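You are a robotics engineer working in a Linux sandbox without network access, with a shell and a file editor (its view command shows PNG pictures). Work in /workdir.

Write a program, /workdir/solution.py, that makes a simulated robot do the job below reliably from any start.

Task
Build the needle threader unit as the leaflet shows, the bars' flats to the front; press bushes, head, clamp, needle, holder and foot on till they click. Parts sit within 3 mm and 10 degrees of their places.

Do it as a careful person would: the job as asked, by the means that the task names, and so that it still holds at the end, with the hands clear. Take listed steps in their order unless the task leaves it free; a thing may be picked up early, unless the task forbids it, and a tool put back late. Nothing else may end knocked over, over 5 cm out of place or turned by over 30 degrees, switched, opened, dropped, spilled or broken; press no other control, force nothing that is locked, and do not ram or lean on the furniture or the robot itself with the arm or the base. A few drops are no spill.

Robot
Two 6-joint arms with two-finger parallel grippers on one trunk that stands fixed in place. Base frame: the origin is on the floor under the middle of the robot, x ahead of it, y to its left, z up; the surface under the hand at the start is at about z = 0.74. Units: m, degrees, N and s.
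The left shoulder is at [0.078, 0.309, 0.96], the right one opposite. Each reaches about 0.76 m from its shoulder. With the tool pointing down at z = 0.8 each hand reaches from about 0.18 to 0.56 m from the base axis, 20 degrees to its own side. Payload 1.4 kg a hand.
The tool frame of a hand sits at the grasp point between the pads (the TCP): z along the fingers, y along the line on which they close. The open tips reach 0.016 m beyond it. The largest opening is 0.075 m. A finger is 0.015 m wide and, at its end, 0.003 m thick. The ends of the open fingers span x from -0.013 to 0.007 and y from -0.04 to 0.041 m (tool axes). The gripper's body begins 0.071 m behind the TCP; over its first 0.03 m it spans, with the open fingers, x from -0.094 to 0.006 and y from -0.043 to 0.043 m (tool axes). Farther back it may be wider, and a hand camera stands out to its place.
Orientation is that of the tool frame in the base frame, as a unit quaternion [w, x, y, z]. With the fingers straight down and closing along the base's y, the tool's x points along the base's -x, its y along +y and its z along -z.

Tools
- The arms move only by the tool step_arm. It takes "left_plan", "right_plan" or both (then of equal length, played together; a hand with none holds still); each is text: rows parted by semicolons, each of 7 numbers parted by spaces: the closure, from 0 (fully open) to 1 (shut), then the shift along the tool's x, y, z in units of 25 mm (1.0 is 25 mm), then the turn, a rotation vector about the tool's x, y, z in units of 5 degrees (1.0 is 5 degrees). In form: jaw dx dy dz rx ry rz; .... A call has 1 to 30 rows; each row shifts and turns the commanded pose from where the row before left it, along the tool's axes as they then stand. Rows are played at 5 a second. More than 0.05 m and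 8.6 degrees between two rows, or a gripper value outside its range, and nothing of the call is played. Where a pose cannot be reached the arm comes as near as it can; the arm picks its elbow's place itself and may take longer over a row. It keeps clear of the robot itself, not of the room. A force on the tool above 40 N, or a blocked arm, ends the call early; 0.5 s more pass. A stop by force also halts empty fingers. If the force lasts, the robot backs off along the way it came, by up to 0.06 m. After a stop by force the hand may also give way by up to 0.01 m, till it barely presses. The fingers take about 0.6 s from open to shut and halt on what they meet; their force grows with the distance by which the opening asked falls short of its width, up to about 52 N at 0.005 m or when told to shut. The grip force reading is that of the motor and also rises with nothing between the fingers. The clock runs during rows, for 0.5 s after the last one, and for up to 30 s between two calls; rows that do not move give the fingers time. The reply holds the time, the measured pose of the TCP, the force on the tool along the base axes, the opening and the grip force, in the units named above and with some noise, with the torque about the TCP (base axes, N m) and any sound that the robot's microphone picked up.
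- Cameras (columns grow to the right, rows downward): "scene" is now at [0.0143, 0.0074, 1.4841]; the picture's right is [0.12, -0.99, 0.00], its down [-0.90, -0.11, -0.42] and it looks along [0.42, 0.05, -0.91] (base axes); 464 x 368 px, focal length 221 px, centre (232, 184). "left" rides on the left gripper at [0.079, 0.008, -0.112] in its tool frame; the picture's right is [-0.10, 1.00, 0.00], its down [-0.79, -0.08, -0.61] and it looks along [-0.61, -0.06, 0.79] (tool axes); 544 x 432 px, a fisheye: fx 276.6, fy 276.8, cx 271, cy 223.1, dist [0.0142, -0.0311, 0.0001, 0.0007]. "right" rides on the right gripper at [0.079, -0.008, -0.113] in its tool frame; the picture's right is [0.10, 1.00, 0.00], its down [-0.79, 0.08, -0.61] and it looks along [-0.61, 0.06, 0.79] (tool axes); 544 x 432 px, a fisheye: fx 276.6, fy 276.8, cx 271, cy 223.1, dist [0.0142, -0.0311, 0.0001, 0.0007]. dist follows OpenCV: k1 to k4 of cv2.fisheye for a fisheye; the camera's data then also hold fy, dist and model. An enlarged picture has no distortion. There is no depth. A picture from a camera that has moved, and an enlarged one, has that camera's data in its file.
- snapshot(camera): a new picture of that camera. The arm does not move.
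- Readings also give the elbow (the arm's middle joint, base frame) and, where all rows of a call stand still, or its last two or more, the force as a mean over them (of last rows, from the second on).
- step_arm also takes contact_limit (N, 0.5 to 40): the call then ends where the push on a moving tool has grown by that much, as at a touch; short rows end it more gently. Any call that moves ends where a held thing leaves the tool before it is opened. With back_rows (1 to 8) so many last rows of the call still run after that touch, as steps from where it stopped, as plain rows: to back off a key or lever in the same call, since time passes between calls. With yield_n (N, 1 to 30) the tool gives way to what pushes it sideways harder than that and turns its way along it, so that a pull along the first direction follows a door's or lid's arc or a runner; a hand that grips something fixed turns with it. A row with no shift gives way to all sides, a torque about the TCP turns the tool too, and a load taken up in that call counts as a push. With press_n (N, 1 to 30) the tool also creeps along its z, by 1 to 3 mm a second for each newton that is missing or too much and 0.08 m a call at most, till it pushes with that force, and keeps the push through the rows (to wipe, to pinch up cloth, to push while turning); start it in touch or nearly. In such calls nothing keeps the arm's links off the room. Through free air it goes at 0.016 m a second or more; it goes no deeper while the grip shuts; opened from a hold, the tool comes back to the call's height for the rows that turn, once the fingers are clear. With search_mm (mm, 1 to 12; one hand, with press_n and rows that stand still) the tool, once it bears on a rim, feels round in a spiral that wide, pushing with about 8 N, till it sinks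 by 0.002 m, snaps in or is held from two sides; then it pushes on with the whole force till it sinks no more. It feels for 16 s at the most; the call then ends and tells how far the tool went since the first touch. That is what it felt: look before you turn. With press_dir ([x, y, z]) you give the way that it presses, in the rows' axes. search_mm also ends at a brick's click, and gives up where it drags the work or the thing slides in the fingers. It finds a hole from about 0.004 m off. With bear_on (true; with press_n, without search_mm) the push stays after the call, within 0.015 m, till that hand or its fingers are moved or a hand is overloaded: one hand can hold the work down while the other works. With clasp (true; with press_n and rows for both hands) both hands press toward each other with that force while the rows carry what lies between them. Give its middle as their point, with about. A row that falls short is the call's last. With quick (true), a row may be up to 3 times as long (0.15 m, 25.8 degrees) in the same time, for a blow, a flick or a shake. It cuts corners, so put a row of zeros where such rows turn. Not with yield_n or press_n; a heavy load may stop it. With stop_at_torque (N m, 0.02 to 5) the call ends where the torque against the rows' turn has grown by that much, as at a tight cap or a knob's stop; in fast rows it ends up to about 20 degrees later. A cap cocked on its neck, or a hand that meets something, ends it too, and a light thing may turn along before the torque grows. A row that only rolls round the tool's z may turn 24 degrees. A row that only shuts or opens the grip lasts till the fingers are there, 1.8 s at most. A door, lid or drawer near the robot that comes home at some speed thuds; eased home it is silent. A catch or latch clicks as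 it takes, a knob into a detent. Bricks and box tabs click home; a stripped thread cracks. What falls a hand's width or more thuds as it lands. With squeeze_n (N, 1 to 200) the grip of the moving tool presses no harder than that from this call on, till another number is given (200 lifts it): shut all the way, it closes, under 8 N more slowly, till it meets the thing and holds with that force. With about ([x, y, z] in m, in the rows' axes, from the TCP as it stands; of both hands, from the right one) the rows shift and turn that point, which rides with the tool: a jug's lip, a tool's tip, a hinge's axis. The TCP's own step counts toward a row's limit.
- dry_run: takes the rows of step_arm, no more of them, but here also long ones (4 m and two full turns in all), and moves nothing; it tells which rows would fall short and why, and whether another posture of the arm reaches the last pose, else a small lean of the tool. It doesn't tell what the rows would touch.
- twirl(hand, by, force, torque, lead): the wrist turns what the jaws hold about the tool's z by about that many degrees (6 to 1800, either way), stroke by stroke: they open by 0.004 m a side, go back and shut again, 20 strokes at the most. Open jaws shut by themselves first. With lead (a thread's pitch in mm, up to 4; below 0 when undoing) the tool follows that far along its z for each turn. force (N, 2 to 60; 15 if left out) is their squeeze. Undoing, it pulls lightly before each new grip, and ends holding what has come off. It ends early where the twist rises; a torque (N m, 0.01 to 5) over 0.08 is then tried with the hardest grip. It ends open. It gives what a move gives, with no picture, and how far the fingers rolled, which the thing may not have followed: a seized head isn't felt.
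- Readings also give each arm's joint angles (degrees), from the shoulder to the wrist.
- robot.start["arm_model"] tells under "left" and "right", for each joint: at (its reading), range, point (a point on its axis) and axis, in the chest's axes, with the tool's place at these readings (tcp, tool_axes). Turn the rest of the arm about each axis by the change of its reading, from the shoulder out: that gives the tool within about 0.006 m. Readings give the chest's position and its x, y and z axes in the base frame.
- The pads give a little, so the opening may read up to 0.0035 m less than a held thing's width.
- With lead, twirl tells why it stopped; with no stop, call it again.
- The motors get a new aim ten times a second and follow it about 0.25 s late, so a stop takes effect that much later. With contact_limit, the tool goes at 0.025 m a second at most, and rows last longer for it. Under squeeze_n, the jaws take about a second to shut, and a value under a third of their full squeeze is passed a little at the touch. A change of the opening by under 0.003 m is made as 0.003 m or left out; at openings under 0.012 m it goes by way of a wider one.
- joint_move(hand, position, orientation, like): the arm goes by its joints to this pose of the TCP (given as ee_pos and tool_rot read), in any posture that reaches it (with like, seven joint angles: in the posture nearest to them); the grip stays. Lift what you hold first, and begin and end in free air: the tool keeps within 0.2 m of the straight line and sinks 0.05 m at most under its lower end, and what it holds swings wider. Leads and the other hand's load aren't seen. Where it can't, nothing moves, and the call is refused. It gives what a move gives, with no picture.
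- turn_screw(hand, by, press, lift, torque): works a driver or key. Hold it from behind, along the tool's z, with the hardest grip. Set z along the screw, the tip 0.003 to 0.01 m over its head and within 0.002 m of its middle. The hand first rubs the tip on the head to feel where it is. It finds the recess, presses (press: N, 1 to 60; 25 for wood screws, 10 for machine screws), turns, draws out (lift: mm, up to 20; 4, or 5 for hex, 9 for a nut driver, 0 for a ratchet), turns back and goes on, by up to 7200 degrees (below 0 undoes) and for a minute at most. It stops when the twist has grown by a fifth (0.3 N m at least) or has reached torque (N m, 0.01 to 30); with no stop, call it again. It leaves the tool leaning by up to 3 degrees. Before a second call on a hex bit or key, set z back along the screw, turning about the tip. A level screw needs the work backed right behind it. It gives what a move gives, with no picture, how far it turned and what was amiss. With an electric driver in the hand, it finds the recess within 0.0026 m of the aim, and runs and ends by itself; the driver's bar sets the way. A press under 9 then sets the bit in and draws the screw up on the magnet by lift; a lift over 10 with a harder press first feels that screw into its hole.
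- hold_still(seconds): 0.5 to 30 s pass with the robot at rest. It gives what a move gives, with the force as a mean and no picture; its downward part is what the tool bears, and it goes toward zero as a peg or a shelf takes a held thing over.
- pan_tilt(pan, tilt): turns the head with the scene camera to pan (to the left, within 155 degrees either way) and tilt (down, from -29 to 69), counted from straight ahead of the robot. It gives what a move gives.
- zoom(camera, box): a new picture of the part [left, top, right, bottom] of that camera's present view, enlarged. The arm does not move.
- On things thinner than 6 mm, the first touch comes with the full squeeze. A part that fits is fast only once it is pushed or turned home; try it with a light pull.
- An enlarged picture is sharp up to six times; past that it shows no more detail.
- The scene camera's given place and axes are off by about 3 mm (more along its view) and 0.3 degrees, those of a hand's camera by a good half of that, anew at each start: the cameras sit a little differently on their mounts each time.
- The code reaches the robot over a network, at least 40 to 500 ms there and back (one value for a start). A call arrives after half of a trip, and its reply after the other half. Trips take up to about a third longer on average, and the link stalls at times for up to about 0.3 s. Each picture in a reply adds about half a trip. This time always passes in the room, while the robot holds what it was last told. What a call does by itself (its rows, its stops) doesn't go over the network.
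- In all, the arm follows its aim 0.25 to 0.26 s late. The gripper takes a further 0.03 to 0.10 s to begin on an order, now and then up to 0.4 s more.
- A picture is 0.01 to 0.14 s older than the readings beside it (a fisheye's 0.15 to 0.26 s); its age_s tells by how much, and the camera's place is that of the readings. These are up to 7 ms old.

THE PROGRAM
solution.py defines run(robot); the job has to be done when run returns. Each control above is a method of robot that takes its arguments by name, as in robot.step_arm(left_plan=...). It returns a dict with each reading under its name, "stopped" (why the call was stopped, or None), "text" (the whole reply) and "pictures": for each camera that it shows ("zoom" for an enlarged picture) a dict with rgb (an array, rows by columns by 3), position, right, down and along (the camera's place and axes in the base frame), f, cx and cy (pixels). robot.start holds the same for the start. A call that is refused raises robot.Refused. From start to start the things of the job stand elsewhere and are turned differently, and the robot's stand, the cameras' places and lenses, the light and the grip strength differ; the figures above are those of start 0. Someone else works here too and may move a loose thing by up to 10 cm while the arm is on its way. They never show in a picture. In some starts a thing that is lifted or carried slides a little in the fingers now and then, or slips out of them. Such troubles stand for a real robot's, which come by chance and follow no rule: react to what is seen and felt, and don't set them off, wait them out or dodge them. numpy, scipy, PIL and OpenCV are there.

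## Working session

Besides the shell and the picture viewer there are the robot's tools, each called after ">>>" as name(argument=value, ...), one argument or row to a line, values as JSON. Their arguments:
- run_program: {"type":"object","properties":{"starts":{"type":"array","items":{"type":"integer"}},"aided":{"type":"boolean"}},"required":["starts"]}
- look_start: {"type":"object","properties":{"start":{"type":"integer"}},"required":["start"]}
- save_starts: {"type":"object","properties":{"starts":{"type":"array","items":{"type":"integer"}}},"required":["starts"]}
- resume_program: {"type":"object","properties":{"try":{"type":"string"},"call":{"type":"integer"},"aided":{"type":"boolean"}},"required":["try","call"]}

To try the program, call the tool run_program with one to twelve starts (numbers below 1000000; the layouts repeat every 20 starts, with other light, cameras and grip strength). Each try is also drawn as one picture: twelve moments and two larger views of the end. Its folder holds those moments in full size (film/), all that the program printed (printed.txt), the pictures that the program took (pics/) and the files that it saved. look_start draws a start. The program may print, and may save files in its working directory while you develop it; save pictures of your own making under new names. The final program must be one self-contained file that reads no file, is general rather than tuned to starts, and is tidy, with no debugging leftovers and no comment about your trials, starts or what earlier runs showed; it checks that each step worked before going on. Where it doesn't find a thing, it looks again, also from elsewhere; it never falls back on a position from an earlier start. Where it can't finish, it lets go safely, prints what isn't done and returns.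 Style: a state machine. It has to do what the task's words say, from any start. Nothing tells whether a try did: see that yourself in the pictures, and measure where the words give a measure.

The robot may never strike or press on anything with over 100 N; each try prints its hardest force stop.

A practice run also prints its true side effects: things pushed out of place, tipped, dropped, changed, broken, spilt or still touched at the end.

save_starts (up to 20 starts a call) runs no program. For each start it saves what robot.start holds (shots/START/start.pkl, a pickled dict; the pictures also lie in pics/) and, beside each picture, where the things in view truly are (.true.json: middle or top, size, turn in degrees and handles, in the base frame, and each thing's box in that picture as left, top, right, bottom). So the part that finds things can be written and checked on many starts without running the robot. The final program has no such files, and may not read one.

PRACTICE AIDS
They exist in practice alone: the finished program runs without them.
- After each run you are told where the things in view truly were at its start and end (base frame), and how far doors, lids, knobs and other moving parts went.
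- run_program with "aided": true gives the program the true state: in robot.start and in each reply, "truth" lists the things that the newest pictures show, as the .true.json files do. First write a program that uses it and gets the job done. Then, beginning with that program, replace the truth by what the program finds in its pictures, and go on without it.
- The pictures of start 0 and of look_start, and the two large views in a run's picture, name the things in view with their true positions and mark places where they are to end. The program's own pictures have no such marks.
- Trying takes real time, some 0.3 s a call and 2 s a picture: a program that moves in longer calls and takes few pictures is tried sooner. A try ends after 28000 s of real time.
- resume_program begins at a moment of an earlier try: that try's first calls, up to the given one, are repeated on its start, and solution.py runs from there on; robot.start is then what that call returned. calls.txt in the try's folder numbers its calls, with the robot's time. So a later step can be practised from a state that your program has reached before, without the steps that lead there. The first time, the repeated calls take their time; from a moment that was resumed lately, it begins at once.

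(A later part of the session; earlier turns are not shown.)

View /tmp/a.png

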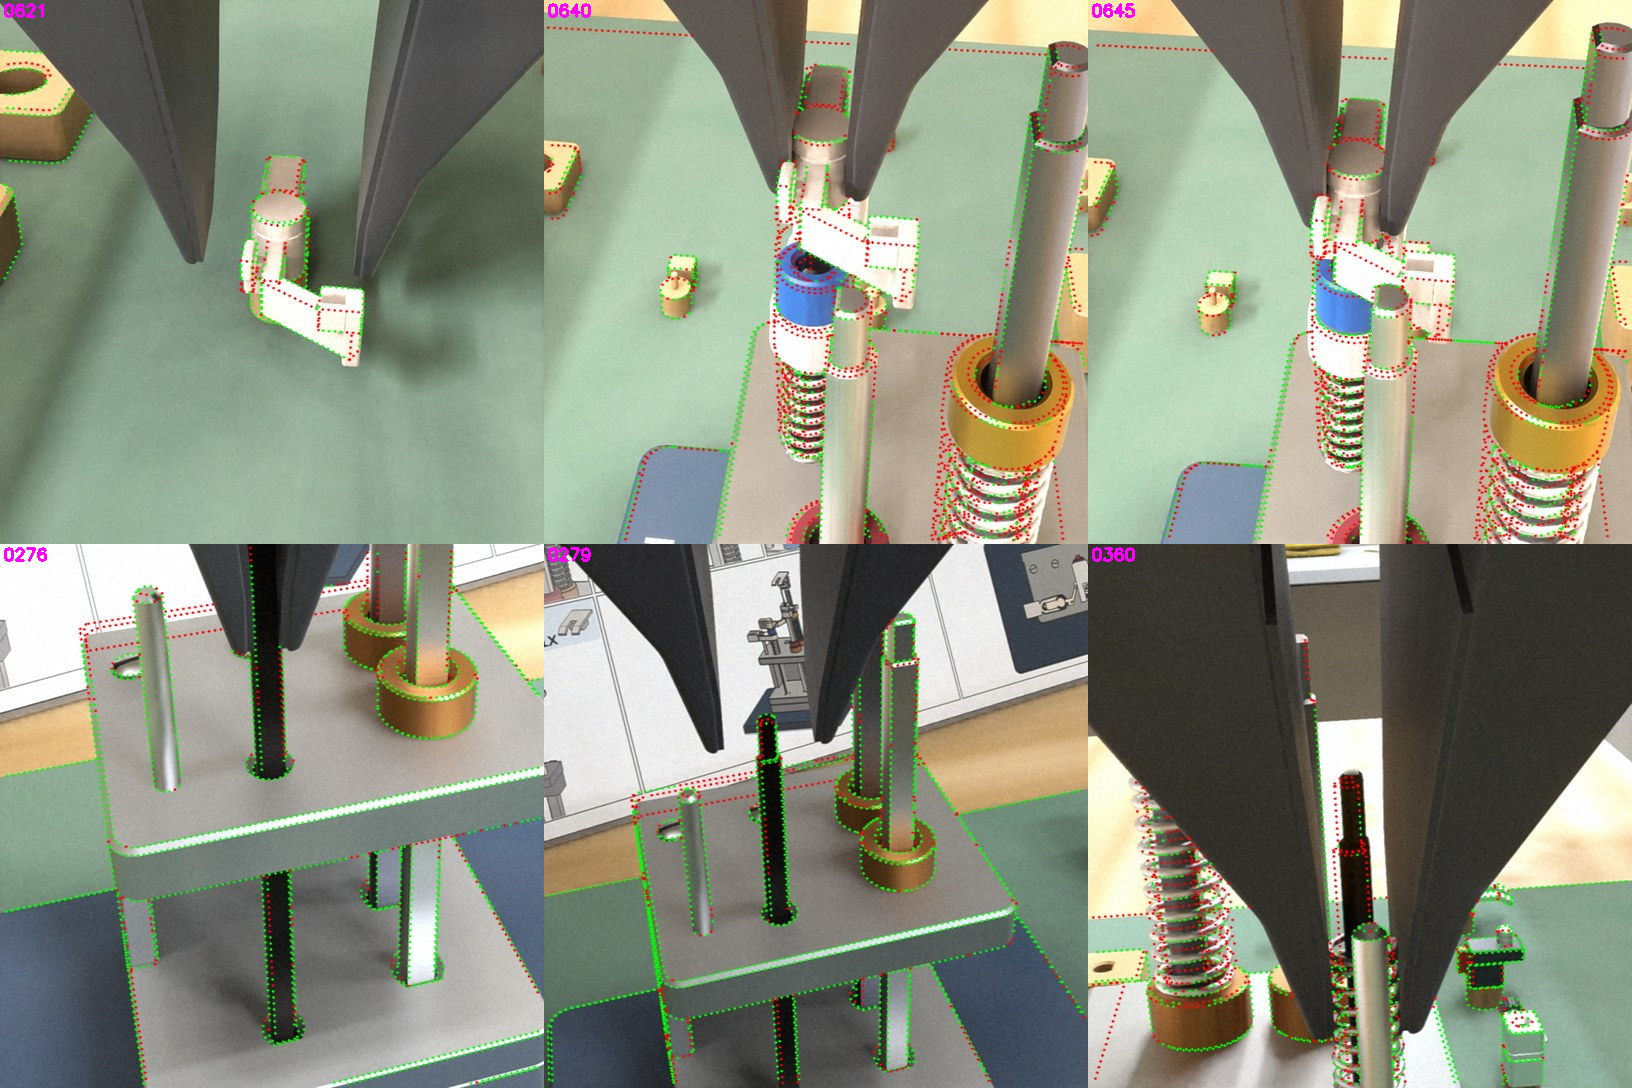

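```bash
cd /workdir; wc -l src/*.py dev/*.py; cat src/s1_geometry.py src/s2_shapes.py
```

```text
   118 src/s1_geometry.py
   180 src/s2_shapes.py
    86 src/s3_model.py
   253 src/s4_vision.py
   260 src/s5_hand.py
   175 src/s6_bench.py
   139 src/s7_plan.py
   227 src/s8_job.py
   101 dev/bundle.py
     9 dev/ck.py
    85 dev/harness.py
    28 dev/kin0.py
    30 dev/kin1.py
    20 dev/lags.py
    38 dev/ld.py
    39 dev/lib0.py
    20 dev/lib1.py
    12 dev/mont.py
    11 dev/ov.py
    21 dev/plot.py
    10 dev/show.py
    10 dev/sl.py
  1872 total
import re

import numpy as np
import cv2
from scipy.linalg import block_diag
from scipy.spatial import ConvexHull
from scipy.spatial.transform import Rotation

DEG = np.pi / 180
UP = np.array([0.0, 0.0, 1.0])


# ---------------------------------------------------------------- poses (mm, radians)

def pose(place=(0, 0, 0), axes=None):
    result = np.eye(4)
    result[:3, 3] = place
    if axes is not None:
        result[:3, :3] = axes
    return result


def turn(vector):
    return cv2.Rodrigues(np.array(vector, float))[0]


def inverse(T):
    return pose(-T[:3, :3].T @ T[:3, 3], T[:3, :3].T)


def carry(T, points):
    return np.asarray(points, float) @ T[:3, :3].T + T[:3, 3]


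def stepped(T, step):
    """T shifted by step[:3] and turned by step[3:], both in its own axes."""
    return T @ pose(step[:3], turn(step[3:]))


def step_between(A, B):
    D = inverse(A) @ B
    return np.r_[D[:3, 3], Rotation.from_matrix(D[:3, :3]).as_rotvec()]


def raised(T, height):
    return pose(UP * height) @ T


def unit(v):
    return v / np.maximum(np.linalg.norm(v, axis=-1, keepdims=True), 1e-9)


def spread(shift, degrees):
    """Covariance of a pose from the standard deviations of its shift and its turn."""
    return np.diag(np.r_[np.ones(3) * shift, np.ones(3) * degrees * DEG] ** 2)


# ---------------------------------------------------------------- arm kinematics (side: +1 left, -1 right)

JOINT_RANGE = np.array([[-148, 173], [-88, 118], [38, 175], [-88, 88], [2, 178], [-118, 118]]) * DEG
UPPER_ARM, FOREARM, FOREARM_BEND = 264.0, np.hypot(245, 60), np.arctan2(60, 245)


def about(axis, angle):
    return turn(np.eye(3)[axis] * angle)


def tool_axes(yaw, lean):
    """Fingers down, then leaning forward by lean, then swung about the vertical by yaw (degrees)."""
    return about(2, yaw * DEG) @ about(1, np.pi - lean * DEG)


def joint_frames(side, q):
    """The point and the axis of each joint, and the tool's pose."""
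    swing = about(2, q[0])
    out, across = swing[:, 0], swing[:, 1]
    elbow_angle, wrist_angle = q[1] + q[2] - FOREARM_BEND, q[1] + q[2] + q[3] - np.pi / 2
    base = np.array([60.0, 300 * side, 960])
    shoulder = base + 20 * out
    elbow = shoulder + UPPER_ARM * (np.sin(q[1]) * out + np.cos(q[1]) * UP)
    wrist = elbow + FOREARM * (np.sin(elbow_angle) * out + np.cos(elbow_angle) * UP)
    link = swing @ about(1, wrist_angle)
    centre = wrist + 74 * link[:, 0]
    axes = link @ about(2, np.pi / 2 - q[4]) @ about(0, q[5]) @ about(1, np.pi / 2)
    return (np.array([base, shoulder, elbow, wrist, centre, centre]), np.array([UP, across, across, across, -link[:, 2], axes[:, 2]]),
            pose(centre + axes @ [44, 0, 166.3], axes))


def forward(side, q):
    return joint_frames(side, q)[2]


def jacobian(side, q):
    """Shift and turn of the tool, in base axes, for each joint's turn."""
    points, axes, tool = joint_frames(side, q)
    return np.r_[np.cross(axes, tool[:3, 3] - points).T, axes.T]


def joints(side, T):
    """The joint angles for a tool pose, or None where the arm is too short."""
    centre = carry(T, [-44, 0, -166.3]) - [60, 300 * side, 960]
    swing = np.arctan2(centre[1], centre[0])
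    M = about(2, -swing) @ T[:3, :3] @ about(1, -np.pi / 2)
    wrist_angle = np.arctan2(-M[2, 0], M[0, 0])
    out, up = np.hypot(*centre[:2]) - 20 - 74 * np.cos(wrist_angle), centre[2] + 74 * np.sin(wrist_angle)
    cosine = (out ** 2 + up ** 2 - UPPER_ARM ** 2 - FOREARM ** 2) / (2 * UPPER_ARM * FOREARM)
    if abs(cosine) > 1:
        return None
    bend = np.arccos(cosine)
    shoulder = np.arctan2(out, up) - np.arctan2(FOREARM * np.sin(bend), UPPER_ARM + FOREARM * cosine)
    elbow = bend + FOREARM_BEND
    return np.array([swing, shoulder, elbow, wrist_angle - shoulder - elbow + np.pi / 2, np.arccos(M[1, 0]), np.arctan2(-M[1, 2], M[1, 1])])


def joint_margin(side, T):
    """How far, in degrees, the joints stay from their stops at this pose."""
    q = joints(side, T)
    return -99.0 if q is None else min((q - JOINT_RANGE[:, 0]).min(), (JOINT_RANGE[:, 1] - q).min()) / DEG


# ---------------------------------------------------------------- shapes

class Solid:
    """A convex body lofted through rings of points: its bounding planes and its edges.

    An edge is a row of two ends, the normals of its two faces, how far it lies under the
    surface, and a wire radius. A hollow one is the mouth of a hole and hides nothing.
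    """

    def __init__(self, rings, hollow=False):
        rings = np.array(rings, float)
        after = np.roll(rings, -1, axis=1)
        sides = unit(np.cross(after[1:] - rings[:-1], rings[1:] - after[:-1]))
        self.centre = rings.mean((0, 1))
        if np.sum(sides * (rings[:-1] - self.centre)) * (-1 if hollow else 1) < 0:
            sides = -sides
        axis = rings[-1].mean(0) - rings[0].mean(0)
        caps = [unit(np.cross(r - r.mean(0), a - r.mean(0)).sum(0)) for r, a in zip(rings[[0, -1]], after[[0, -1]])]
        caps = [np.tile(c * np.sign(c @ axis) * s, (rings.shape[1], 1)) for c, s in zip(caps, (-1, 1))]
        faces = np.concatenate([[caps[0]], sides, [caps[1]]])
        sunk = (rings[-1, 0, 2] - rings[..., 2:]) * hollow
        edges = np.concatenate([rings, after, faces[:-1], faces[1:], sunk, 0 * sunk], axis=2)
        if hollow:
            self.edges, self.planes = edges[1:].reshape(-1, 14), None
        else:
            upright = np.concatenate([rings[:-1], rings[1:], np.roll(sides, 1, axis=1), sides, sunk[1:], sunk[1:]], axis=2)
            self.edges = np.concatenate([edges, upright]).reshape(-1, 14)
            normals = np.concatenate([sides.reshape(-1, 3), caps[0][:1], caps[1][:1]])
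            self.planes = np.c_[normals, (rings.reshape(-1, 3) @ normals.T).max(0)]
        self.points = rings.reshape(-1, 3)


class Wire:
    """A round wire along a path; only its outline shows."""

    def __init__(self, path, thickness):
        count = len(path) - 1
        self.points, self.planes = path, None
        self.edges = np.concatenate([np.c_[path[:-1], path[1:], np.zeros((count, 7)), np.full(count, side * thickness / 2)]
                                     for side in (-1, 1)])


def circle(x, y, diameter, sides=24, flat=None):
    """A polygon; with flat, its front is cut off at that distance from the middle."""
    angles = np.arange(sides) * 2 * np.pi / sides
    if flat is not None:
        angles = np.linspace(-1, 1, sides) * np.arccos(-2 * flat / diameter)
    return np.c_[x + diameter / 2 * np.cos(angles), y + diameter / 2 * np.sin(angles)]


def oblong(x0, x1, y0, y1, radius):
    corners = (x1 - radius, y1 - radius), (x0 + radius, y1 - radius), (x0 + radius, y0 + radius), (x1 - radius, y0 + radius)
    count = 5 if radius > 1.2 else 2
    return np.concatenate([np.array(c) + radius * np.c_[np.cos(a), np.sin(a)] for k, c in enumerate(corners)
                           for a in [(k + np.linspace(0, 1, count)) * np.pi / 2]])


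def ring_at(outline, z, inset=0.0):
    along = unit(np.roll(outline, -1, axis=0) - outline)
    inward = np.c_[-along[:, 1], along[:, 0]]
    before = np.roll(inward, 1, axis=0)
    outline = outline + inset * (inward + before) / (1 + np.sum(inward * before, axis=1, keepdims=True))
    return np.c_[outline, np.full(len(outline), z)]


def prism(outline, z0, z1, under=0.0, over=0.0):
    """An upright prism with bevels of those widths under and over it."""
    foot = [ring_at(outline, z0, under), ring_at(outline, z0 + under)] if under else [ring_at(outline, z0)]
    head = [ring_at(outline, z1 - over), ring_at(outline, z1, over)] if over else [ring_at(outline, z1)]
    return Solid(foot + head)


def rod(x, y, diameter, z0, z1, under=0.0, over=0.0, sides=24, flat=None):
    return prism(circle(x, y, diameter, sides, flat), z0, z1, under, over)


def box(x0, x1, y0, y1, z0, z1, radius=0.1, under=0.0, over=0.0):
    return prism(oblong(x0, x1, y0, y1, radius), z0, z1, under, over)


def hole(x, y, diameter, z, bevel, sides=24, flat=None):
    outline = circle(x, y, diameter, sides, flat)
    return Solid([ring_at(outline, z - bevel - 1), ring_at(outline, z - bevel), ring_at(outline, z, -bevel)], hollow=True)


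def pin(x, z, diameter, y0, y1):
    """A rod that lies along y."""
    outline = circle(x, z, diameter)
    return Solid([ring_at(outline, y)[:, [0, 2, 1]] for y in (y0, y1)])


def beam(x0, y0, z0, x1, y1, z1, width, height):
    """A bar of oblong section between two points."""
    ends = np.array([[x0, y0, z0], [x1, y1, z1]], float)
    side = unit(np.cross(UP, ends[1] - ends[0]))
    top = unit(np.cross(ends[1] - ends[0], side))
    return Solid([[end + a * width / 2 * side + b * height / 2 * top for a, b in ((1, 1), (-1, 1), (-1, -1), (1, -1))] for end in ends])


def coil(diameter, thickness, z0, z1, turns, phase):
    t = np.linspace(0, 1, 24 * round(abs(turns)))
    angles = 2 * np.pi * (turns * t + phase)
    return Wire(np.c_[diameter / 2 * np.cos(angles), diameter / 2 * np.sin(angles), z0 + (z1 - z0) * t], thickness)


class Shape:
    """Solids that move as one, with their edges cut into short pieces."""

    def __init__(self, *solids):
        self.solids = solids
        self.blocking = [s for s in solids if s.planes is not None]
        self.points = np.concatenate([s.points for s in solids])
        self.bounds = self.points.min(0), self.points.max(0)
        edges = np.concatenate([s.edges for s in solids])
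        counts = np.ceil(np.linalg.norm(edges[:, 3:6] - edges[:, :3], axis=1) / 5).astype(int)
        self.source = np.repeat(np.arange(len(edges)), counts)
        self.share = 1 / counts[self.source]
        self.begin = (np.arange(len(self.source)) - np.repeat(np.cumsum(counts) - counts, counts)) * self.share
        self.edges = edges[self.source]
        span = self.edges[:, 3:6] - self.edges[:, :3]
        self.edges[:, :3] += span * self.begin[:, None]
        self.edges[:, 3:6] = span * self.share[:, None]
        self.crease = np.sum(self.edges[:, 6:9] * self.edges[:, 9:12], axis=1) < np.cos(35 * DEG)
        self.low = np.array([s.points.min(0) for s in self.blocking]).reshape(-1, 3)
        self.high = np.array([s.points.max(0) for s in self.blocking]).reshape(-1, 3)
        self.dots = self.edges[np.unique(np.round(self.edges[:, :3] / 1.2), axis=0, return_index=True)[1], :3]

    def reaches(self, T, place, distance):
        """Whether the shape's bounds, at pose T, come that near to the place."""
        local = carry(inverse(T), place)
        return np.linalg.norm(local - np.clip(local, *self.bounds)) < distance

    def distance(self, points, limit):
        """About how far the nearest of the points is from the solids, up to the limit."""
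        points = points[np.all((points > self.bounds[0] - limit) & (points < self.bounds[1] + limit), axis=1)]
        near = np.all((points > self.low[:, None] - limit) & (points < self.high[:, None] + limit), axis=2)
        return min([limit] + [(points[which] @ solid.planes[:, :3].T - solid.planes[:, 3]).max(1).min()
                              for solid, which in zip(self.blocking, near) if which.any()])

    def gap(self, other, T, limit):
        """The room, up to the limit, between this shape and another one whose pose in these axes is T."""
        middle = carry(T, (other.bounds[0] + other.bounds[1]) / 2)
        half = np.abs(T[:3, :3]) @ (other.bounds[1] - other.bounds[0]) / 2 + limit
        if np.any((middle - half > self.bounds[1]) | (middle + half < self.bounds[0])):
            return limit
        return min(self.distance(carry(T, other.dots), limit), other.distance(carry(inverse(T), self.dots), limit))

    def hides(self, points, eye):
        """Which of the points this shape hides from the eye (all in its own axes)."""
        hidden = np.zeros(len(points), bool)
        rays = eye - points
        slopes = 1 / np.where(np.abs(rays) < 1e-9, 1e-9, rays)
        a, b = (self.low[:, None] - points) * slopes, (self.high[:, None] - points) * slopes
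        near = np.maximum(np.minimum(a, b).max(2), 0) < np.minimum(np.maximum(a, b).min(2), 1)
        for solid, which in zip(self.blocking, near):
            which = np.flatnonzero(which & ~hidden)
            if len(which):
                rate = rays[which] @ solid.planes[:, :3].T
                reach = (solid.planes[:, 3] - 0.06 - points[which] @ solid.planes[:, :3].T) / np.where(rate == 0, 1e-9, rate)
                hidden[which] = np.where(rate < 0, reach, 0).max(1) < np.where(rate >= 0, reach, 1).min(1)
        return hidden


class Body:
    """Something with a pose in its parent's axes: a part, a hand, a finger, a camera."""

    def __init__(self, name, local, parent=None, shape=None, weight=1.0):
        self.name, self.local, self.parent, self.shape, self.weight = name, local, parent, shape, weight
        self.cov = None

    def world(self):
        return self.local if self.parent is None else self.parent.world() @ self.local

    def rides_on(self, other):
        return self is other or (self.parent is not None and self.parent.rides_on(other))

    def attach(self, parent, cov):
        self.local, self.parent, self.cov = inverse(parent.world()) @ self.world(), parent, cov
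```

```bash
cd /workdir; cat src/s3_model.py
```

```text
# ---------------------------------------------------------------- the kit (mm; x to the rear, y to the left, z up)

TABLE = -13.0
BOARD_HEIGHT = 753.0


def make_shapes():
    return dict(
        mat=Shape(box(-174, 120, -306, 296, -3, 0.2)),
        room=Shape(box(-500, 500, -900, 900, -40, TABLE), box(-178, 124, -310, 300, TABLE, -3), beam(215, -40, 20, 335, -40, 280, 560, 30)),
        frame=Shape(box(-55, 55, -75, 75, 0.2, 14, 6, 0, 1),
                    box(-21, 34, -32, 42, 14.2, 26, 4, 0, 0.5), box(-21, 34, -32, 42, 26, 35, 4, 0, 0.5),
                    box(31, 42, -32, 42, 14.2, 96, 1, 0, 0.8), box(12, 31, 36, 42, 35, 86.5, 0.5),
                    box(-21, 40, -32, 42, 86.5, 96, 4, 0, 0.8), rod(-8, 32, 4, 96, 130, 0, 0.8),
                    hole(-2, -12, 11.8, 96, 1, 12), hole(17, -12, 11.8, 96, 1, 12), hole(-8, 16, 5.5, 96, 1, 12),
                    hole(-2, -12, 7.75, 35, 1.1, 12, 2.7), hole(17, -12, 7.75, 35, 1.1, 12, 2.7), hole(-8, 16, 5.5, 35, 1, 12, 1.95),
                    rod(24, 12, 6.8, 96, 96.7), rod(24, 34, 6.8, 96, 96.7)),
        stands=Shape(rod(0, -135, 11, 0.2, 8.2), rod(0, -200, 13, 0.2, 8.2), rod(0, -265, 11, 0.2, 8.2), rod(70, 200, 10.5, 0.2, 8.2), rod(0, 225, 9, 0.2, 8.2),
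                     rod(-60, -135, 11, 0.2, 8.2), rod(-60, -200, 13, 0.2, 8.2), rod(-60, -265, 13, 0.2, 8.2), rod(-60, 135, 9.2, 0.2, 8.2),
                     rod(0, 135, 9.2, 0.2, 8.2), rod(0, 151, 9, 0.2, 8.2), box(-4, 4, 161, 169, 0.2, 8.2), box(-64, -56, 143, 149, 0.2, 9),
                     box(57, 83, 122, 148, 0.2, 24.2, 3, 0, 0.9), box(57, 83, -148, -122, 0.2, 24.2, 3, 0, 0.9), box(57, 83, -213, -187, 0.2, 24.2, 3, 0, 0.9),
                     box(-129, -111, -144, -126, 0.2, 8.2, 3, 0, 0.8),
                     box(-133, -107, 122, 148, 0.2, 12.2, 3, 0, 0.8), hole(-120, 135, 12.5, 12.2, 0.9, 12),
                     box(-133, -107, 172, 198, 0.2, 12.2, 3, 0, 0.8), hole(-120, 185, 12.5, 12.2, 0.9, 12)),
        bush=Shape(rod(0, 0, 11.1, 0, 9, 0.6), rod(0, 0, 16, 9, 17, 0.4, 0.4), hole(0, 0, 7.35, 17, 1.25)),
        shaft=Shape(rod(0, 0, 4.8, 0, 109, 0.5, 0.3, 12, 1.6), rod(0, 0, 3.5, 109, 117.6, 0, 0.5, 12, 1.1)),
        needle_bar=Shape(rod(0, 0, 7, 0, 122, 0.6, 0.4, 12, 2.4), rod(0, 0, 5.2, 122, 130.5, 0, 0.6, 12, 1.7)),
        presser_bar=Shape(rod(0, 0, 7, 0, 156, 0.6, 0.4, 12, 2.4), rod(0, 0, 5.2, 156, 164.5, 0, 0.6, 12, 1.7)),
        oil_ring=Shape(rod(0, 0, 14, 0, 7, 0.6, 0.7), hole(0, 0, 7.5, 7, 0.8)),
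        presser_collar=Shape(rod(0, 0, 14, 0, 8, 0.4, 0.4), hole(0, 0, 7.4, 8, 0.8)),
        stop_collar=Shape(rod(0, 0, 11, 0, 8, 0.4, 0.4), hole(0, 0, 5.2, 8, 0.8)),
        presser_spring=Shape(coil(11.3, 1.2, 0.6, 33.4, 9.5, 0.5)),
        return_spring=Shape(coil(8.85, 0.9, 0.5, 21.5, 7.5, 0.5)),
        lever=Shape(box(-6.3, 6.3, -6.5, 21.5, 0, 8, 6, 0.4, 0.5), box(-6, 6, 20.5, 36, 0, 9.8, 1.3, 1, 1), hole(0, 0, 5.55, 8, 0.6, 12), hole(0, 16, 5, 8, 0.6, 12)),
        head=Shape(rod(0, 0, 8.8, 0, 11.9, 0.3, 0.3), box(-3.4, 2.9, 3.6, 15, 0.9, 12, 0.8, 0.7, 0.7), box(-1.3, 1.4, -13.2, -4, 1.4, 8.2),
                   beam(-0.6, -12, 4.6, 12.8, -19.8, 4.6, 2.6, 6.4), box(7.5, 13.4, -22.4, -17.7, 8, 11.8), box(-4.4, -2.6, -12.3, -7.1, 5, 10.8)),
        clamp=Shape(box(-5, 5, -6.5, 6.5, 0, 9, 1.3, 0.3, 0.3), box(-5, 5, -6.5, 6.5, 9, 17.9, 1.3, 0, 0.3), hole(0, 0, 2.4, 17.9, 1.6, 8),
                    pin(0, 12.9, 4, -13.4, -6.5), pin(0, 12.9, 7.1, -18.5, -13.4)),
        needle=Shape(rod(0, 0, 2, 0, 12.7, 0.2, 0.3), rod(0, 0, 1, 12.7, 37.7, 0, 0.4)),
        holder=Shape(box(-6, 6, -6, 6, 0, 9, 1, 0.4, 0), box(-12.9, 5.9, -6, 6, 9, 14, 0.7, 0.4, 0.5), rod(-7.5, 0, 6, 14, 19.5, 0, 0.6, 12, 2),
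                     box(5.8, 9.5, -2, 2, 4, 13, 0.5, 0.4, 0.4)),
        foot=Shape(box(-5.5, 5.5, -5.9, 5.9, 0, 7, 1), box(-6.7, 10.7, -7.8, 7.8, 7, 8.7), box(-15.9, -6.6, 2.5, 7.8, 7, 8.7), box(-15.9, -6.6, -7.8, -2.5, 7, 8.7),
                   beam(-15.5, 5.15, 8, -21.1, 5.15, 4.8, 5.2, 2), beam(-15.5, -5.15, 8, -21.1, -5.15, 4.8, 5.2, 2)),
    )


class Part(Body):
    """A part of the unit and how it is handled.

    home and seat: where its origin, the foot of its axis, is on the board and in the frame
    onto: what takes it; entry: the height of its origin when the two first meet
    grip: where the fingers' lowest corner goes; width: what they then hold
    yaws: the directions from which it may be gripped, or None for a round part
    lift: the rise that frees it from its stand; press: whether it goes home with a click
    """

    def __init__(self, name, home, seat, onto, entry, grip, width, yaws=None, lift=18, press=False):
        super().__init__(name, pose(home or (0, 0, 0)))
        self.home, self.seat, self.onto, self.entry = home, pose(seat), onto, entry
        self.grip, self.width, self.yaws, self.lift, self.press = np.array(grip, float), width, yaws, lift, press
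        self.known, self.done = home is not None, False


def make_parts():
    """The parts in the leaflet's order."""
    bar, square, across = range(-32, 33, 8), (0,), (-90, 90)
    return [
        Part('rear bush', None, (17, -12, 87), 'frame', 96, (0, 0, 10.6), 16, press=True),
        Part('front bush', None, (-2, -12, 87), 'frame', 96, (0, 0, 10.6), 16, press=True),
        Part('presser bar', (70, -200, 0.2), (17, -12, 26), 'rear bush', 104, (0, 0, 90), 7, bar, lift=34),
        Part('needle bar', (70, -135, 0.2), (-2, -12, 26), 'front bush', 104, (0, 0, 86), 7, bar, lift=34),
        Part('shaft', (70, 135, 0.2), (-8, 16, 26), 'frame', 96, (0, 0, 92), 4.8, bar, lift=34),
        Part('presser spring', (0, -200, 8.2), (17, -12, 104), 'presser bar', 190.5, (0, 0, 16), 12.5, lift=30),
        Part('return spring', (70, 200, 8.2), (-8, 16, 96), 'shaft', 143.5, (0, 0, 8), 9.8, lift=25),
        Part('oil ring', (0, -135, 8.2), (-2, -12, 104), 'needle bar', 156.5, (0, 0, 1.3), 14),
        Part('lever', (0, 135, 8.2), (-8, 16, 118), 'shaft', 143.5, (0, 14.75, -1), 42.5, square),
        Part('presser collar', (0, -265, 8.2), (17, -12, 138), 'presser bar', 190.5, (0, 0, 1.3), 14),
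        Part('stop collar', (0, 225, 8.2), (-8, 16, 126), 'shaft', 143.5, (0, 0, 1.6), 11),
        Part('head', (-60, 135, 8.2), (-8, 16, 135), 'shaft', 143.5, (0, 0, 2), 8.8, across, press=True),
        Part('clamp', (-60, -135, 8.2), (-2, -12, 148), 'needle bar', 156.5, (0, -6, 6), 25, square, press=True),
        Part('needle', (-120, -135, 0.2), (-2, -12, 157), 'clamp', 166, (0, 0, 11), 2, (*bar, *across), press=True),
        Part('holder', (-60, -200, 8.2), (17, -12, 182), 'presser bar', 190.5, (0, 0, 2), 12, square, press=True),
        Part('foot', (-60, -265, 8.2), (9.5, -12, 196), 'holder', 201.5, (0, 0, 1.6), 15.6, square, press=True),
    ]
```

```bash
cd /workdir; cat src/s4_vision.py
```

```text
# ---------------------------------------------------------------- pictures and edge fitting

def camera_pose(picture):
    axes = np.column_stack([picture['right'], picture['down'], picture['along']])
    return pose(np.array(picture['position']) * 1000, Rotation.from_matrix(axes).as_matrix())


class View:
    """One picture, tied to the body of the camera that took it."""

    BINS = 12

    def __init__(self, picture, camera, offset=None):
        self.camera, self.offset = camera, np.eye(4) if offset is None else offset
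        self.rgb = np.asarray(picture['rgb'])
        self.image = self.rgb.astype(np.float32)
        self.size = np.array(self.rgb.shape[1::-1])
        self.focal = np.array([picture['f'], picture.get('fy', picture['f'])])
        self.centre = np.array([picture['cx'], picture['cy']])
        self.dist = picture.get('dist')
        self.spacing = 3.0 if self.focal[0] < 400 else 6.0
        self.maps = {}

    def world(self):
        return self.camera.world() @ self.offset

    def project(self, points):
        local = carry(inverse(self.world()), points)
        if self.dist is None:
            return self.centre + self.focal * local[..., :2] / np.maximum(local[..., 2:], 1e-3)
        off_axis = np.linalg.norm(local[..., :2], axis=-1, keepdims=True) + 1e-9
        angle = np.minimum(np.arctan2(off_axis, local[..., 2:]), 1.35)
        bent = angle * np.polyval(np.r_[self.dist[::-1], 1], angle ** 2)
        return self.centre + self.focal * local[..., :2] * bent / off_axis

    def rays(self, pixels):
        plane = (np.asarray(pixels, float) - self.centre) / self.focal
        if self.dist is not None:
            plane = cv2.fisheye.undistortPoints(plane.reshape(-1, 1, 2), np.eye(3), np.array(self.dist)).reshape(plane.shape)
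        return unit(np.concatenate([plane, np.ones_like(plane[..., :1])], axis=-1)) @ self.world()[:3, :3].T

    def on_level(self, pixels, height):
        eye, rays = self.world()[:3, 3], self.rays(pixels)
        return eye + rays * (height - eye[2]) / np.minimum(rays[..., 2:], -1e-3)

    def contains(self, pixels, margin=4):
        inside = np.all((pixels > margin) & (pixels < self.size - margin), axis=-1)
        if self.dist is not None:
            inside &= np.linalg.norm((pixels - self.centre) / self.focal, axis=-1) < 1.0
        return inside

    def takes_in(self, body):
        """Whether some of the body may be in the picture."""
        points = carry(body.world(), body.shape.dots[::5])
        return np.any(self.contains(self.project(points), -60) & ((points - self.world()[:3, 3]) @ self.world()[:3, 2] > 0))

    def box_round(self, places, width, shape=1.0):
        """A box for an enlargement: at least so wide, round the places, and shape times as high as wide."""
        pixels = np.clip(self.project(np.reshape(places, (-1, 3))), 0, self.size)
        size = min(max(width, np.ptp(pixels, axis=0).max() + 0.6 * width), self.size.min()) * np.array([1, shape])
        corner = np.clip((pixels.min(0) + pixels.max(0) - size) / 2, 0, self.size - size).astype(int)
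        return [int(v) for v in (*corner, *(corner + size))]

    def outline(self, body):
        """Evenly spaced points on those edges of the body that face the camera."""
        shape, T = body.shape, body.world()
        eye = carry(inverse(T), self.world()[:3, 3])
        start, span = shape.edges[:, :3], shape.edges[:, 3:6]
        sight = eye - start
        first, second = (np.einsum('ij,ij->i', sight, shape.edges[:, k:k + 3]) > 0 for k in (6, 9))
        which = np.flatnonzero((first != second) | (first & shape.crease) | (shape.edges[:, 13] != 0))
        ends = self.project(carry(T, np.stack([start[which], start[which] + span[which]])))
        lengths = np.linalg.norm(ends[1] - ends[0], axis=1) * self.contains(ends, -30).all(0)
        total = np.cumsum(lengths)
        marks = np.arange(self.spacing / 2, lengths.sum(), self.spacing)
        index = np.searchsorted(total, marks)
        fraction, which = 1 - (total[index] - marks) / lengths[index], which[index]
        points = start[which] + span[which] * fraction[:, None]
        points += unit(np.cross(span[which], sight[which])) * shape.edges[which, 13:]
        rim = first[which] != second[which]
        return dict(points=carry(T, points), along=unit(span[which]) @ T[:3, :3].T, sunk=shape.edges[which, 12],
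                    weight=body.weight * np.where(rim, 1.0, 0.6), piece=which, fraction=fraction)

    def samples(self, bodies, obstacles):
        """The visible edge points of the bodies; 'owner' tells whose each is."""
        parts = [self.outline(body) for body in bodies]
        found = {key: np.concatenate([p[key] for p in parts]) for key in parts[0]}
        found['owner'] = np.repeat(np.arange(len(bodies)), [len(p['sunk']) for p in parts])
        keep = self.contains(self.project(found['points']))
        origins = found['points'] + found['sunk'][:, None] * UP
        for other in obstacles:
            back = inverse(other.world())
            keep[keep] = ~other.shape.hides(carry(back, origins[keep]), carry(back, self.world()[:3, 3]))
        return {key: value[keep] for key, value in found.items()}

    def linearise(self, points, along, riders, free):
        """Pixels of the points, their edge normals, and how the pixels follow steps of the free bodies."""
        pixels = self.project(points)
        rate = np.stack([self.project(points + 0.01 * e) - pixels for e in np.eye(3)], axis=2) / 0.01
        tangent = unit(np.einsum('nij,nj->ni', rate, along))
        columns = []
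        for body, rides in zip(free, riders):
            T = body.world()
            sign = rides.astype(float) - self.camera.rides_on(body)
            spin = np.cross((points - T[:3, 3])[:, None], rate)
            columns.append(np.concatenate([rate @ T[:3, :3], spin @ T[:3, :3]], axis=2) * sign[:, None, None])
        return pixels, np.c_[-tangent[:, 1], tangent[:, 0]], np.concatenate(columns or [rate[..., :0]], axis=2)

    def edges_across(self, pixels, normals, reach):
        """Offsets and strengths (0 to 1) of the picture's edges along the normals through the pixels."""
        offsets = np.arange(-reach - 2, reach + 3, dtype=np.float32)
        tangents = np.c_[normals[:, 1], -normals[:, 0]]
        lines = []
        for side in np.array([-0.4, 0, 0.4]) * self.spacing:
            grid = ((pixels + side * tangents - 0.5)[:, None] + normals[:, None] * offsets[:, None]).astype(np.float32)
            lines.append(cv2.remap(self.image, grid, None, cv2.INTER_CUBIC, borderMode=cv2.BORDER_REPLICATE))
        mean = sum(lines) / 3
        across = np.linalg.norm(mean[:, 2:] - mean[:, :-2], axis=2) / 2
        lengthwise = np.linalg.norm(lines[2] - lines[0], axis=2)[:, 2:-2] / (0.8 * self.spacing)
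        before, middle, after = across[:, :-2], across[:, 1:-1], across[:, 2:]
        peak = (middle > before) & (middle >= after)
        shift = 0.5 * (before - after) / np.minimum(before - 2 * middle + after, -1e-6)
        clear = np.maximum(middle - 1.5 * lengthwise, 0) ** 2 * 121 / (mean[:, 2:-2].mean(2).clip(0) + 12)
        return offsets[2:-2] + np.clip(shift, -0.5, 0.5), peak * clear / (clear + 60)

    @staticmethod
    def bins(normals):
        return np.round(np.arctan2(normals[:, 1], normals[:, 0]) / np.pi * View.BINS).astype(int) % View.BINS

    def closeness(self, width):
        """For each direction, a map of how near an edge of that direction is, less what chance gives."""
        if 'edges' not in self.maps:
            dx, dy = (cv2.Scharr(22 * np.sqrt(self.image + 12), cv2.CV_32F, *order) / 32 for order in ((1, 0), (0, 1)))
            strongest = np.argmax(dx * dx + dy * dy, axis=2)[..., None]
            dx, dy = (np.take_along_axis(d, strongest, 2)[..., 0] for d in (dx, dy))
            found = cv2.Canny((dx * 16).astype(np.int16), (dy * 16).astype(np.int16), 60, 100, L2gradient=True) > 0
            angle = np.arctan2(dy, dx) / np.pi * self.BINS
            self.maps['edges'] = [cv2.distanceTransform((~(found & (np.abs((angle - k + self.BINS / 2) % self.BINS - self.BINS / 2) < 1)))
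                                                        .astype(np.uint8), cv2.DIST_L2, 3) for k in range(self.BINS)]
        if width not in self.maps:
            near = [np.maximum(1 - d / (2 * width), 0) for d in self.maps['edges']]
            window = (int(10 * width) | 1,) * 2
            self.maps[width] = np.stack([n - 0.7 * cv2.blur(n, window) for n in near])
        return self.maps[width]


class Fit:
    """Moves the free bodies, within their covariances, till the model's edges lie on the pictures' edges."""

    def __init__(self, views, bodies, obstacles, free):
        self.views, self.bodies, self.obstacles, self.free = views, bodies, obstacles, free
        self.priors = [body.local for body in free]
        self.resample()

    def resample(self):
        self.sets = []
        for view in self.views:
            found = view.samples(self.bodies, self.obstacles)
            frames = np.array([inverse(body.world()) for body in self.bodies])[found['owner']]
            found['points'] = np.einsum('nij,nj->ni', frames[:, :3, :3], found['points']) + frames[:, :3, 3]
            found['along'] = np.einsum('nij,nj->ni', frames[:, :3, :3], found['along'])
            found['weight'] /= np.sqrt(1 + np.bincount(found['owner'])[found['owner']] / 60)
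            if len(found['owner']):
                self.sets.append((view, found))

    def linearise(self, view, found):
        frames = np.array([body.world() for body in self.bodies])[found['owner']]
        points = np.einsum('nij,nj->ni', frames[:, :3, :3], found['points']) + frames[:, :3, 3]
        along = np.einsum('nij,nj->ni', frames[:, :3, :3], found['along'])
        riders = [np.array([body.rides_on(f) for body in self.bodies])[found['owner']] for f in self.free]
        return view.linearise(points, along, riders, self.free)

    def prior(self):
        """The free bodies' offsets from their priors, and the inverse of their joint covariance."""
        information = np.zeros((6 * len(self.free),) * 2)
        for k, body in enumerate(self.free):
            information[6 * k:6 * k + 6, 6 * k:6 * k + 6] = np.linalg.inv(body.cov)
        return np.concatenate([step_between(p, body.local) for p, body in zip(self.priors, self.free)]), information

    def move(self, step):
        for k, body in enumerate(self.free):
            body.local = stepped(body.local, step[6 * k:6 * k + 6])

    def solve(self):
        """Searches as widely as the covariances call for, then refines."""
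        cov = block_diag(*(body.cov for body in self.free))
        blur = max([0] + [np.sqrt(np.percentile(np.einsum('nij,jk,nik->n', rates, cov, rates), 80))
                          for rates in (self.linearise(view, found)[2] for view, found in self.sets)])
        if blur > 2:
            self.search([width for width in (24, 12, 6) if width < 0.9 * blur] + [3])
        self.refine([3, 2, 1.5, 1, 1])

    def search(self, widths, count=1500):
        """A coarse-to-fine random search of the whole prior, for poses that are many pixels off."""
        random = np.random.default_rng(0)
        offset, information = self.prior()
        terms, stiffness = [], 0
        for view, found in self.sets:
            pixels, normals, rates = self.linearise(view, found)
            pick = random.permutation(len(pixels))[:400]
            bins = View.bins(normals[pick])
            terms.append((view, pixels[pick].astype(np.float32), rates[pick].astype(np.float32), bins, found['weight'][pick]))
            across = np.einsum('ni,nij->nj', normals, rates)
            stiffness = stiffness + across.T @ across / len(across) / len(self.sets)
        if not terms:
            return
        steps = random.multivariate_normal(-offset, np.linalg.inv(information), 2 * count)
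        for width in np.repeat(widths, 2):
            score = -0.25 * np.einsum('ni,ij,nj->n', steps + offset, information, steps + offset)
            for view, pixels, rates, bins, weight in terms:
                u, v = (np.clip(pixels[:, k] + steps.astype(np.float32) @ rates[:, k].T, 0, view.size[k] - 1).astype(int) for k in (0, 1))
                score += view.closeness(width)[bins, v, u] @ weight * 100 / (weight.sum() + 30)
            best = steps[np.argsort(-score)[:count // 25]]
            jitter = np.linalg.inv(4 * information + 8 * stiffness / width ** 2)
            steps = np.r_[best, np.repeat(best, 24, axis=0) + random.multivariate_normal(0 * offset, jitter, 24 * len(best))]
        self.move(steps[0])
        self.resample()

    def refine(self, widths):
        """Gauss-Newton with soft matches that narrow from width to width."""
        for width in widths:
            offset, information = self.prior()
            terms = []
            for view, found in self.sets:
                pixels, normals, rates = self.linearise(view, found)
                terms.append((np.einsum('ni,nij->nj', normals, rates), found['weight'],
                              *view.edges_across(pixels, normals, int(3 * width + 1))))
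            step, total = 0 * offset, information
            for _ in range(4):
                total, pull = information.copy(), -information @ offset
                for rates, weight, places, strengths in terms:
                    match = strengths * np.exp(-0.5 * ((places - (rates @ step)[:, None]) / width) ** 2)
                    match *= (weight / (match.sum(1) + 0.15) / max(width, 1.0) ** 2)[:, None]
                    total += (rates.T * match.sum(1)) @ rates
                    pull += rates.T @ (match * places).sum(1)
                step = np.linalg.solve(total, pull)
            self.move(step)
        self.cov = np.linalg.inv(total)

    def support(self, bodies):
        """The share of those bodies' visible edges that the pictures show, beyond chance, and their number."""
        hits, chance, count = 0.0, 0.0, 0
        for view, found in self.sets:
            mine = np.array([body in bodies for body in self.bodies])[found['owner']]
            if mine.any():
                pixels, normals, _ = self.linearise(view, found)
                places, strengths = view.edges_across(pixels[mine], normals[mine], 12)
                hits += np.minimum((strengths * (np.abs(places) < 1.25)).sum(1), 1).sum()
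                chance += strengths.sum() / 10
                count += mine.sum()
        return (hits - chance) / max(count - chance, 1), count
```

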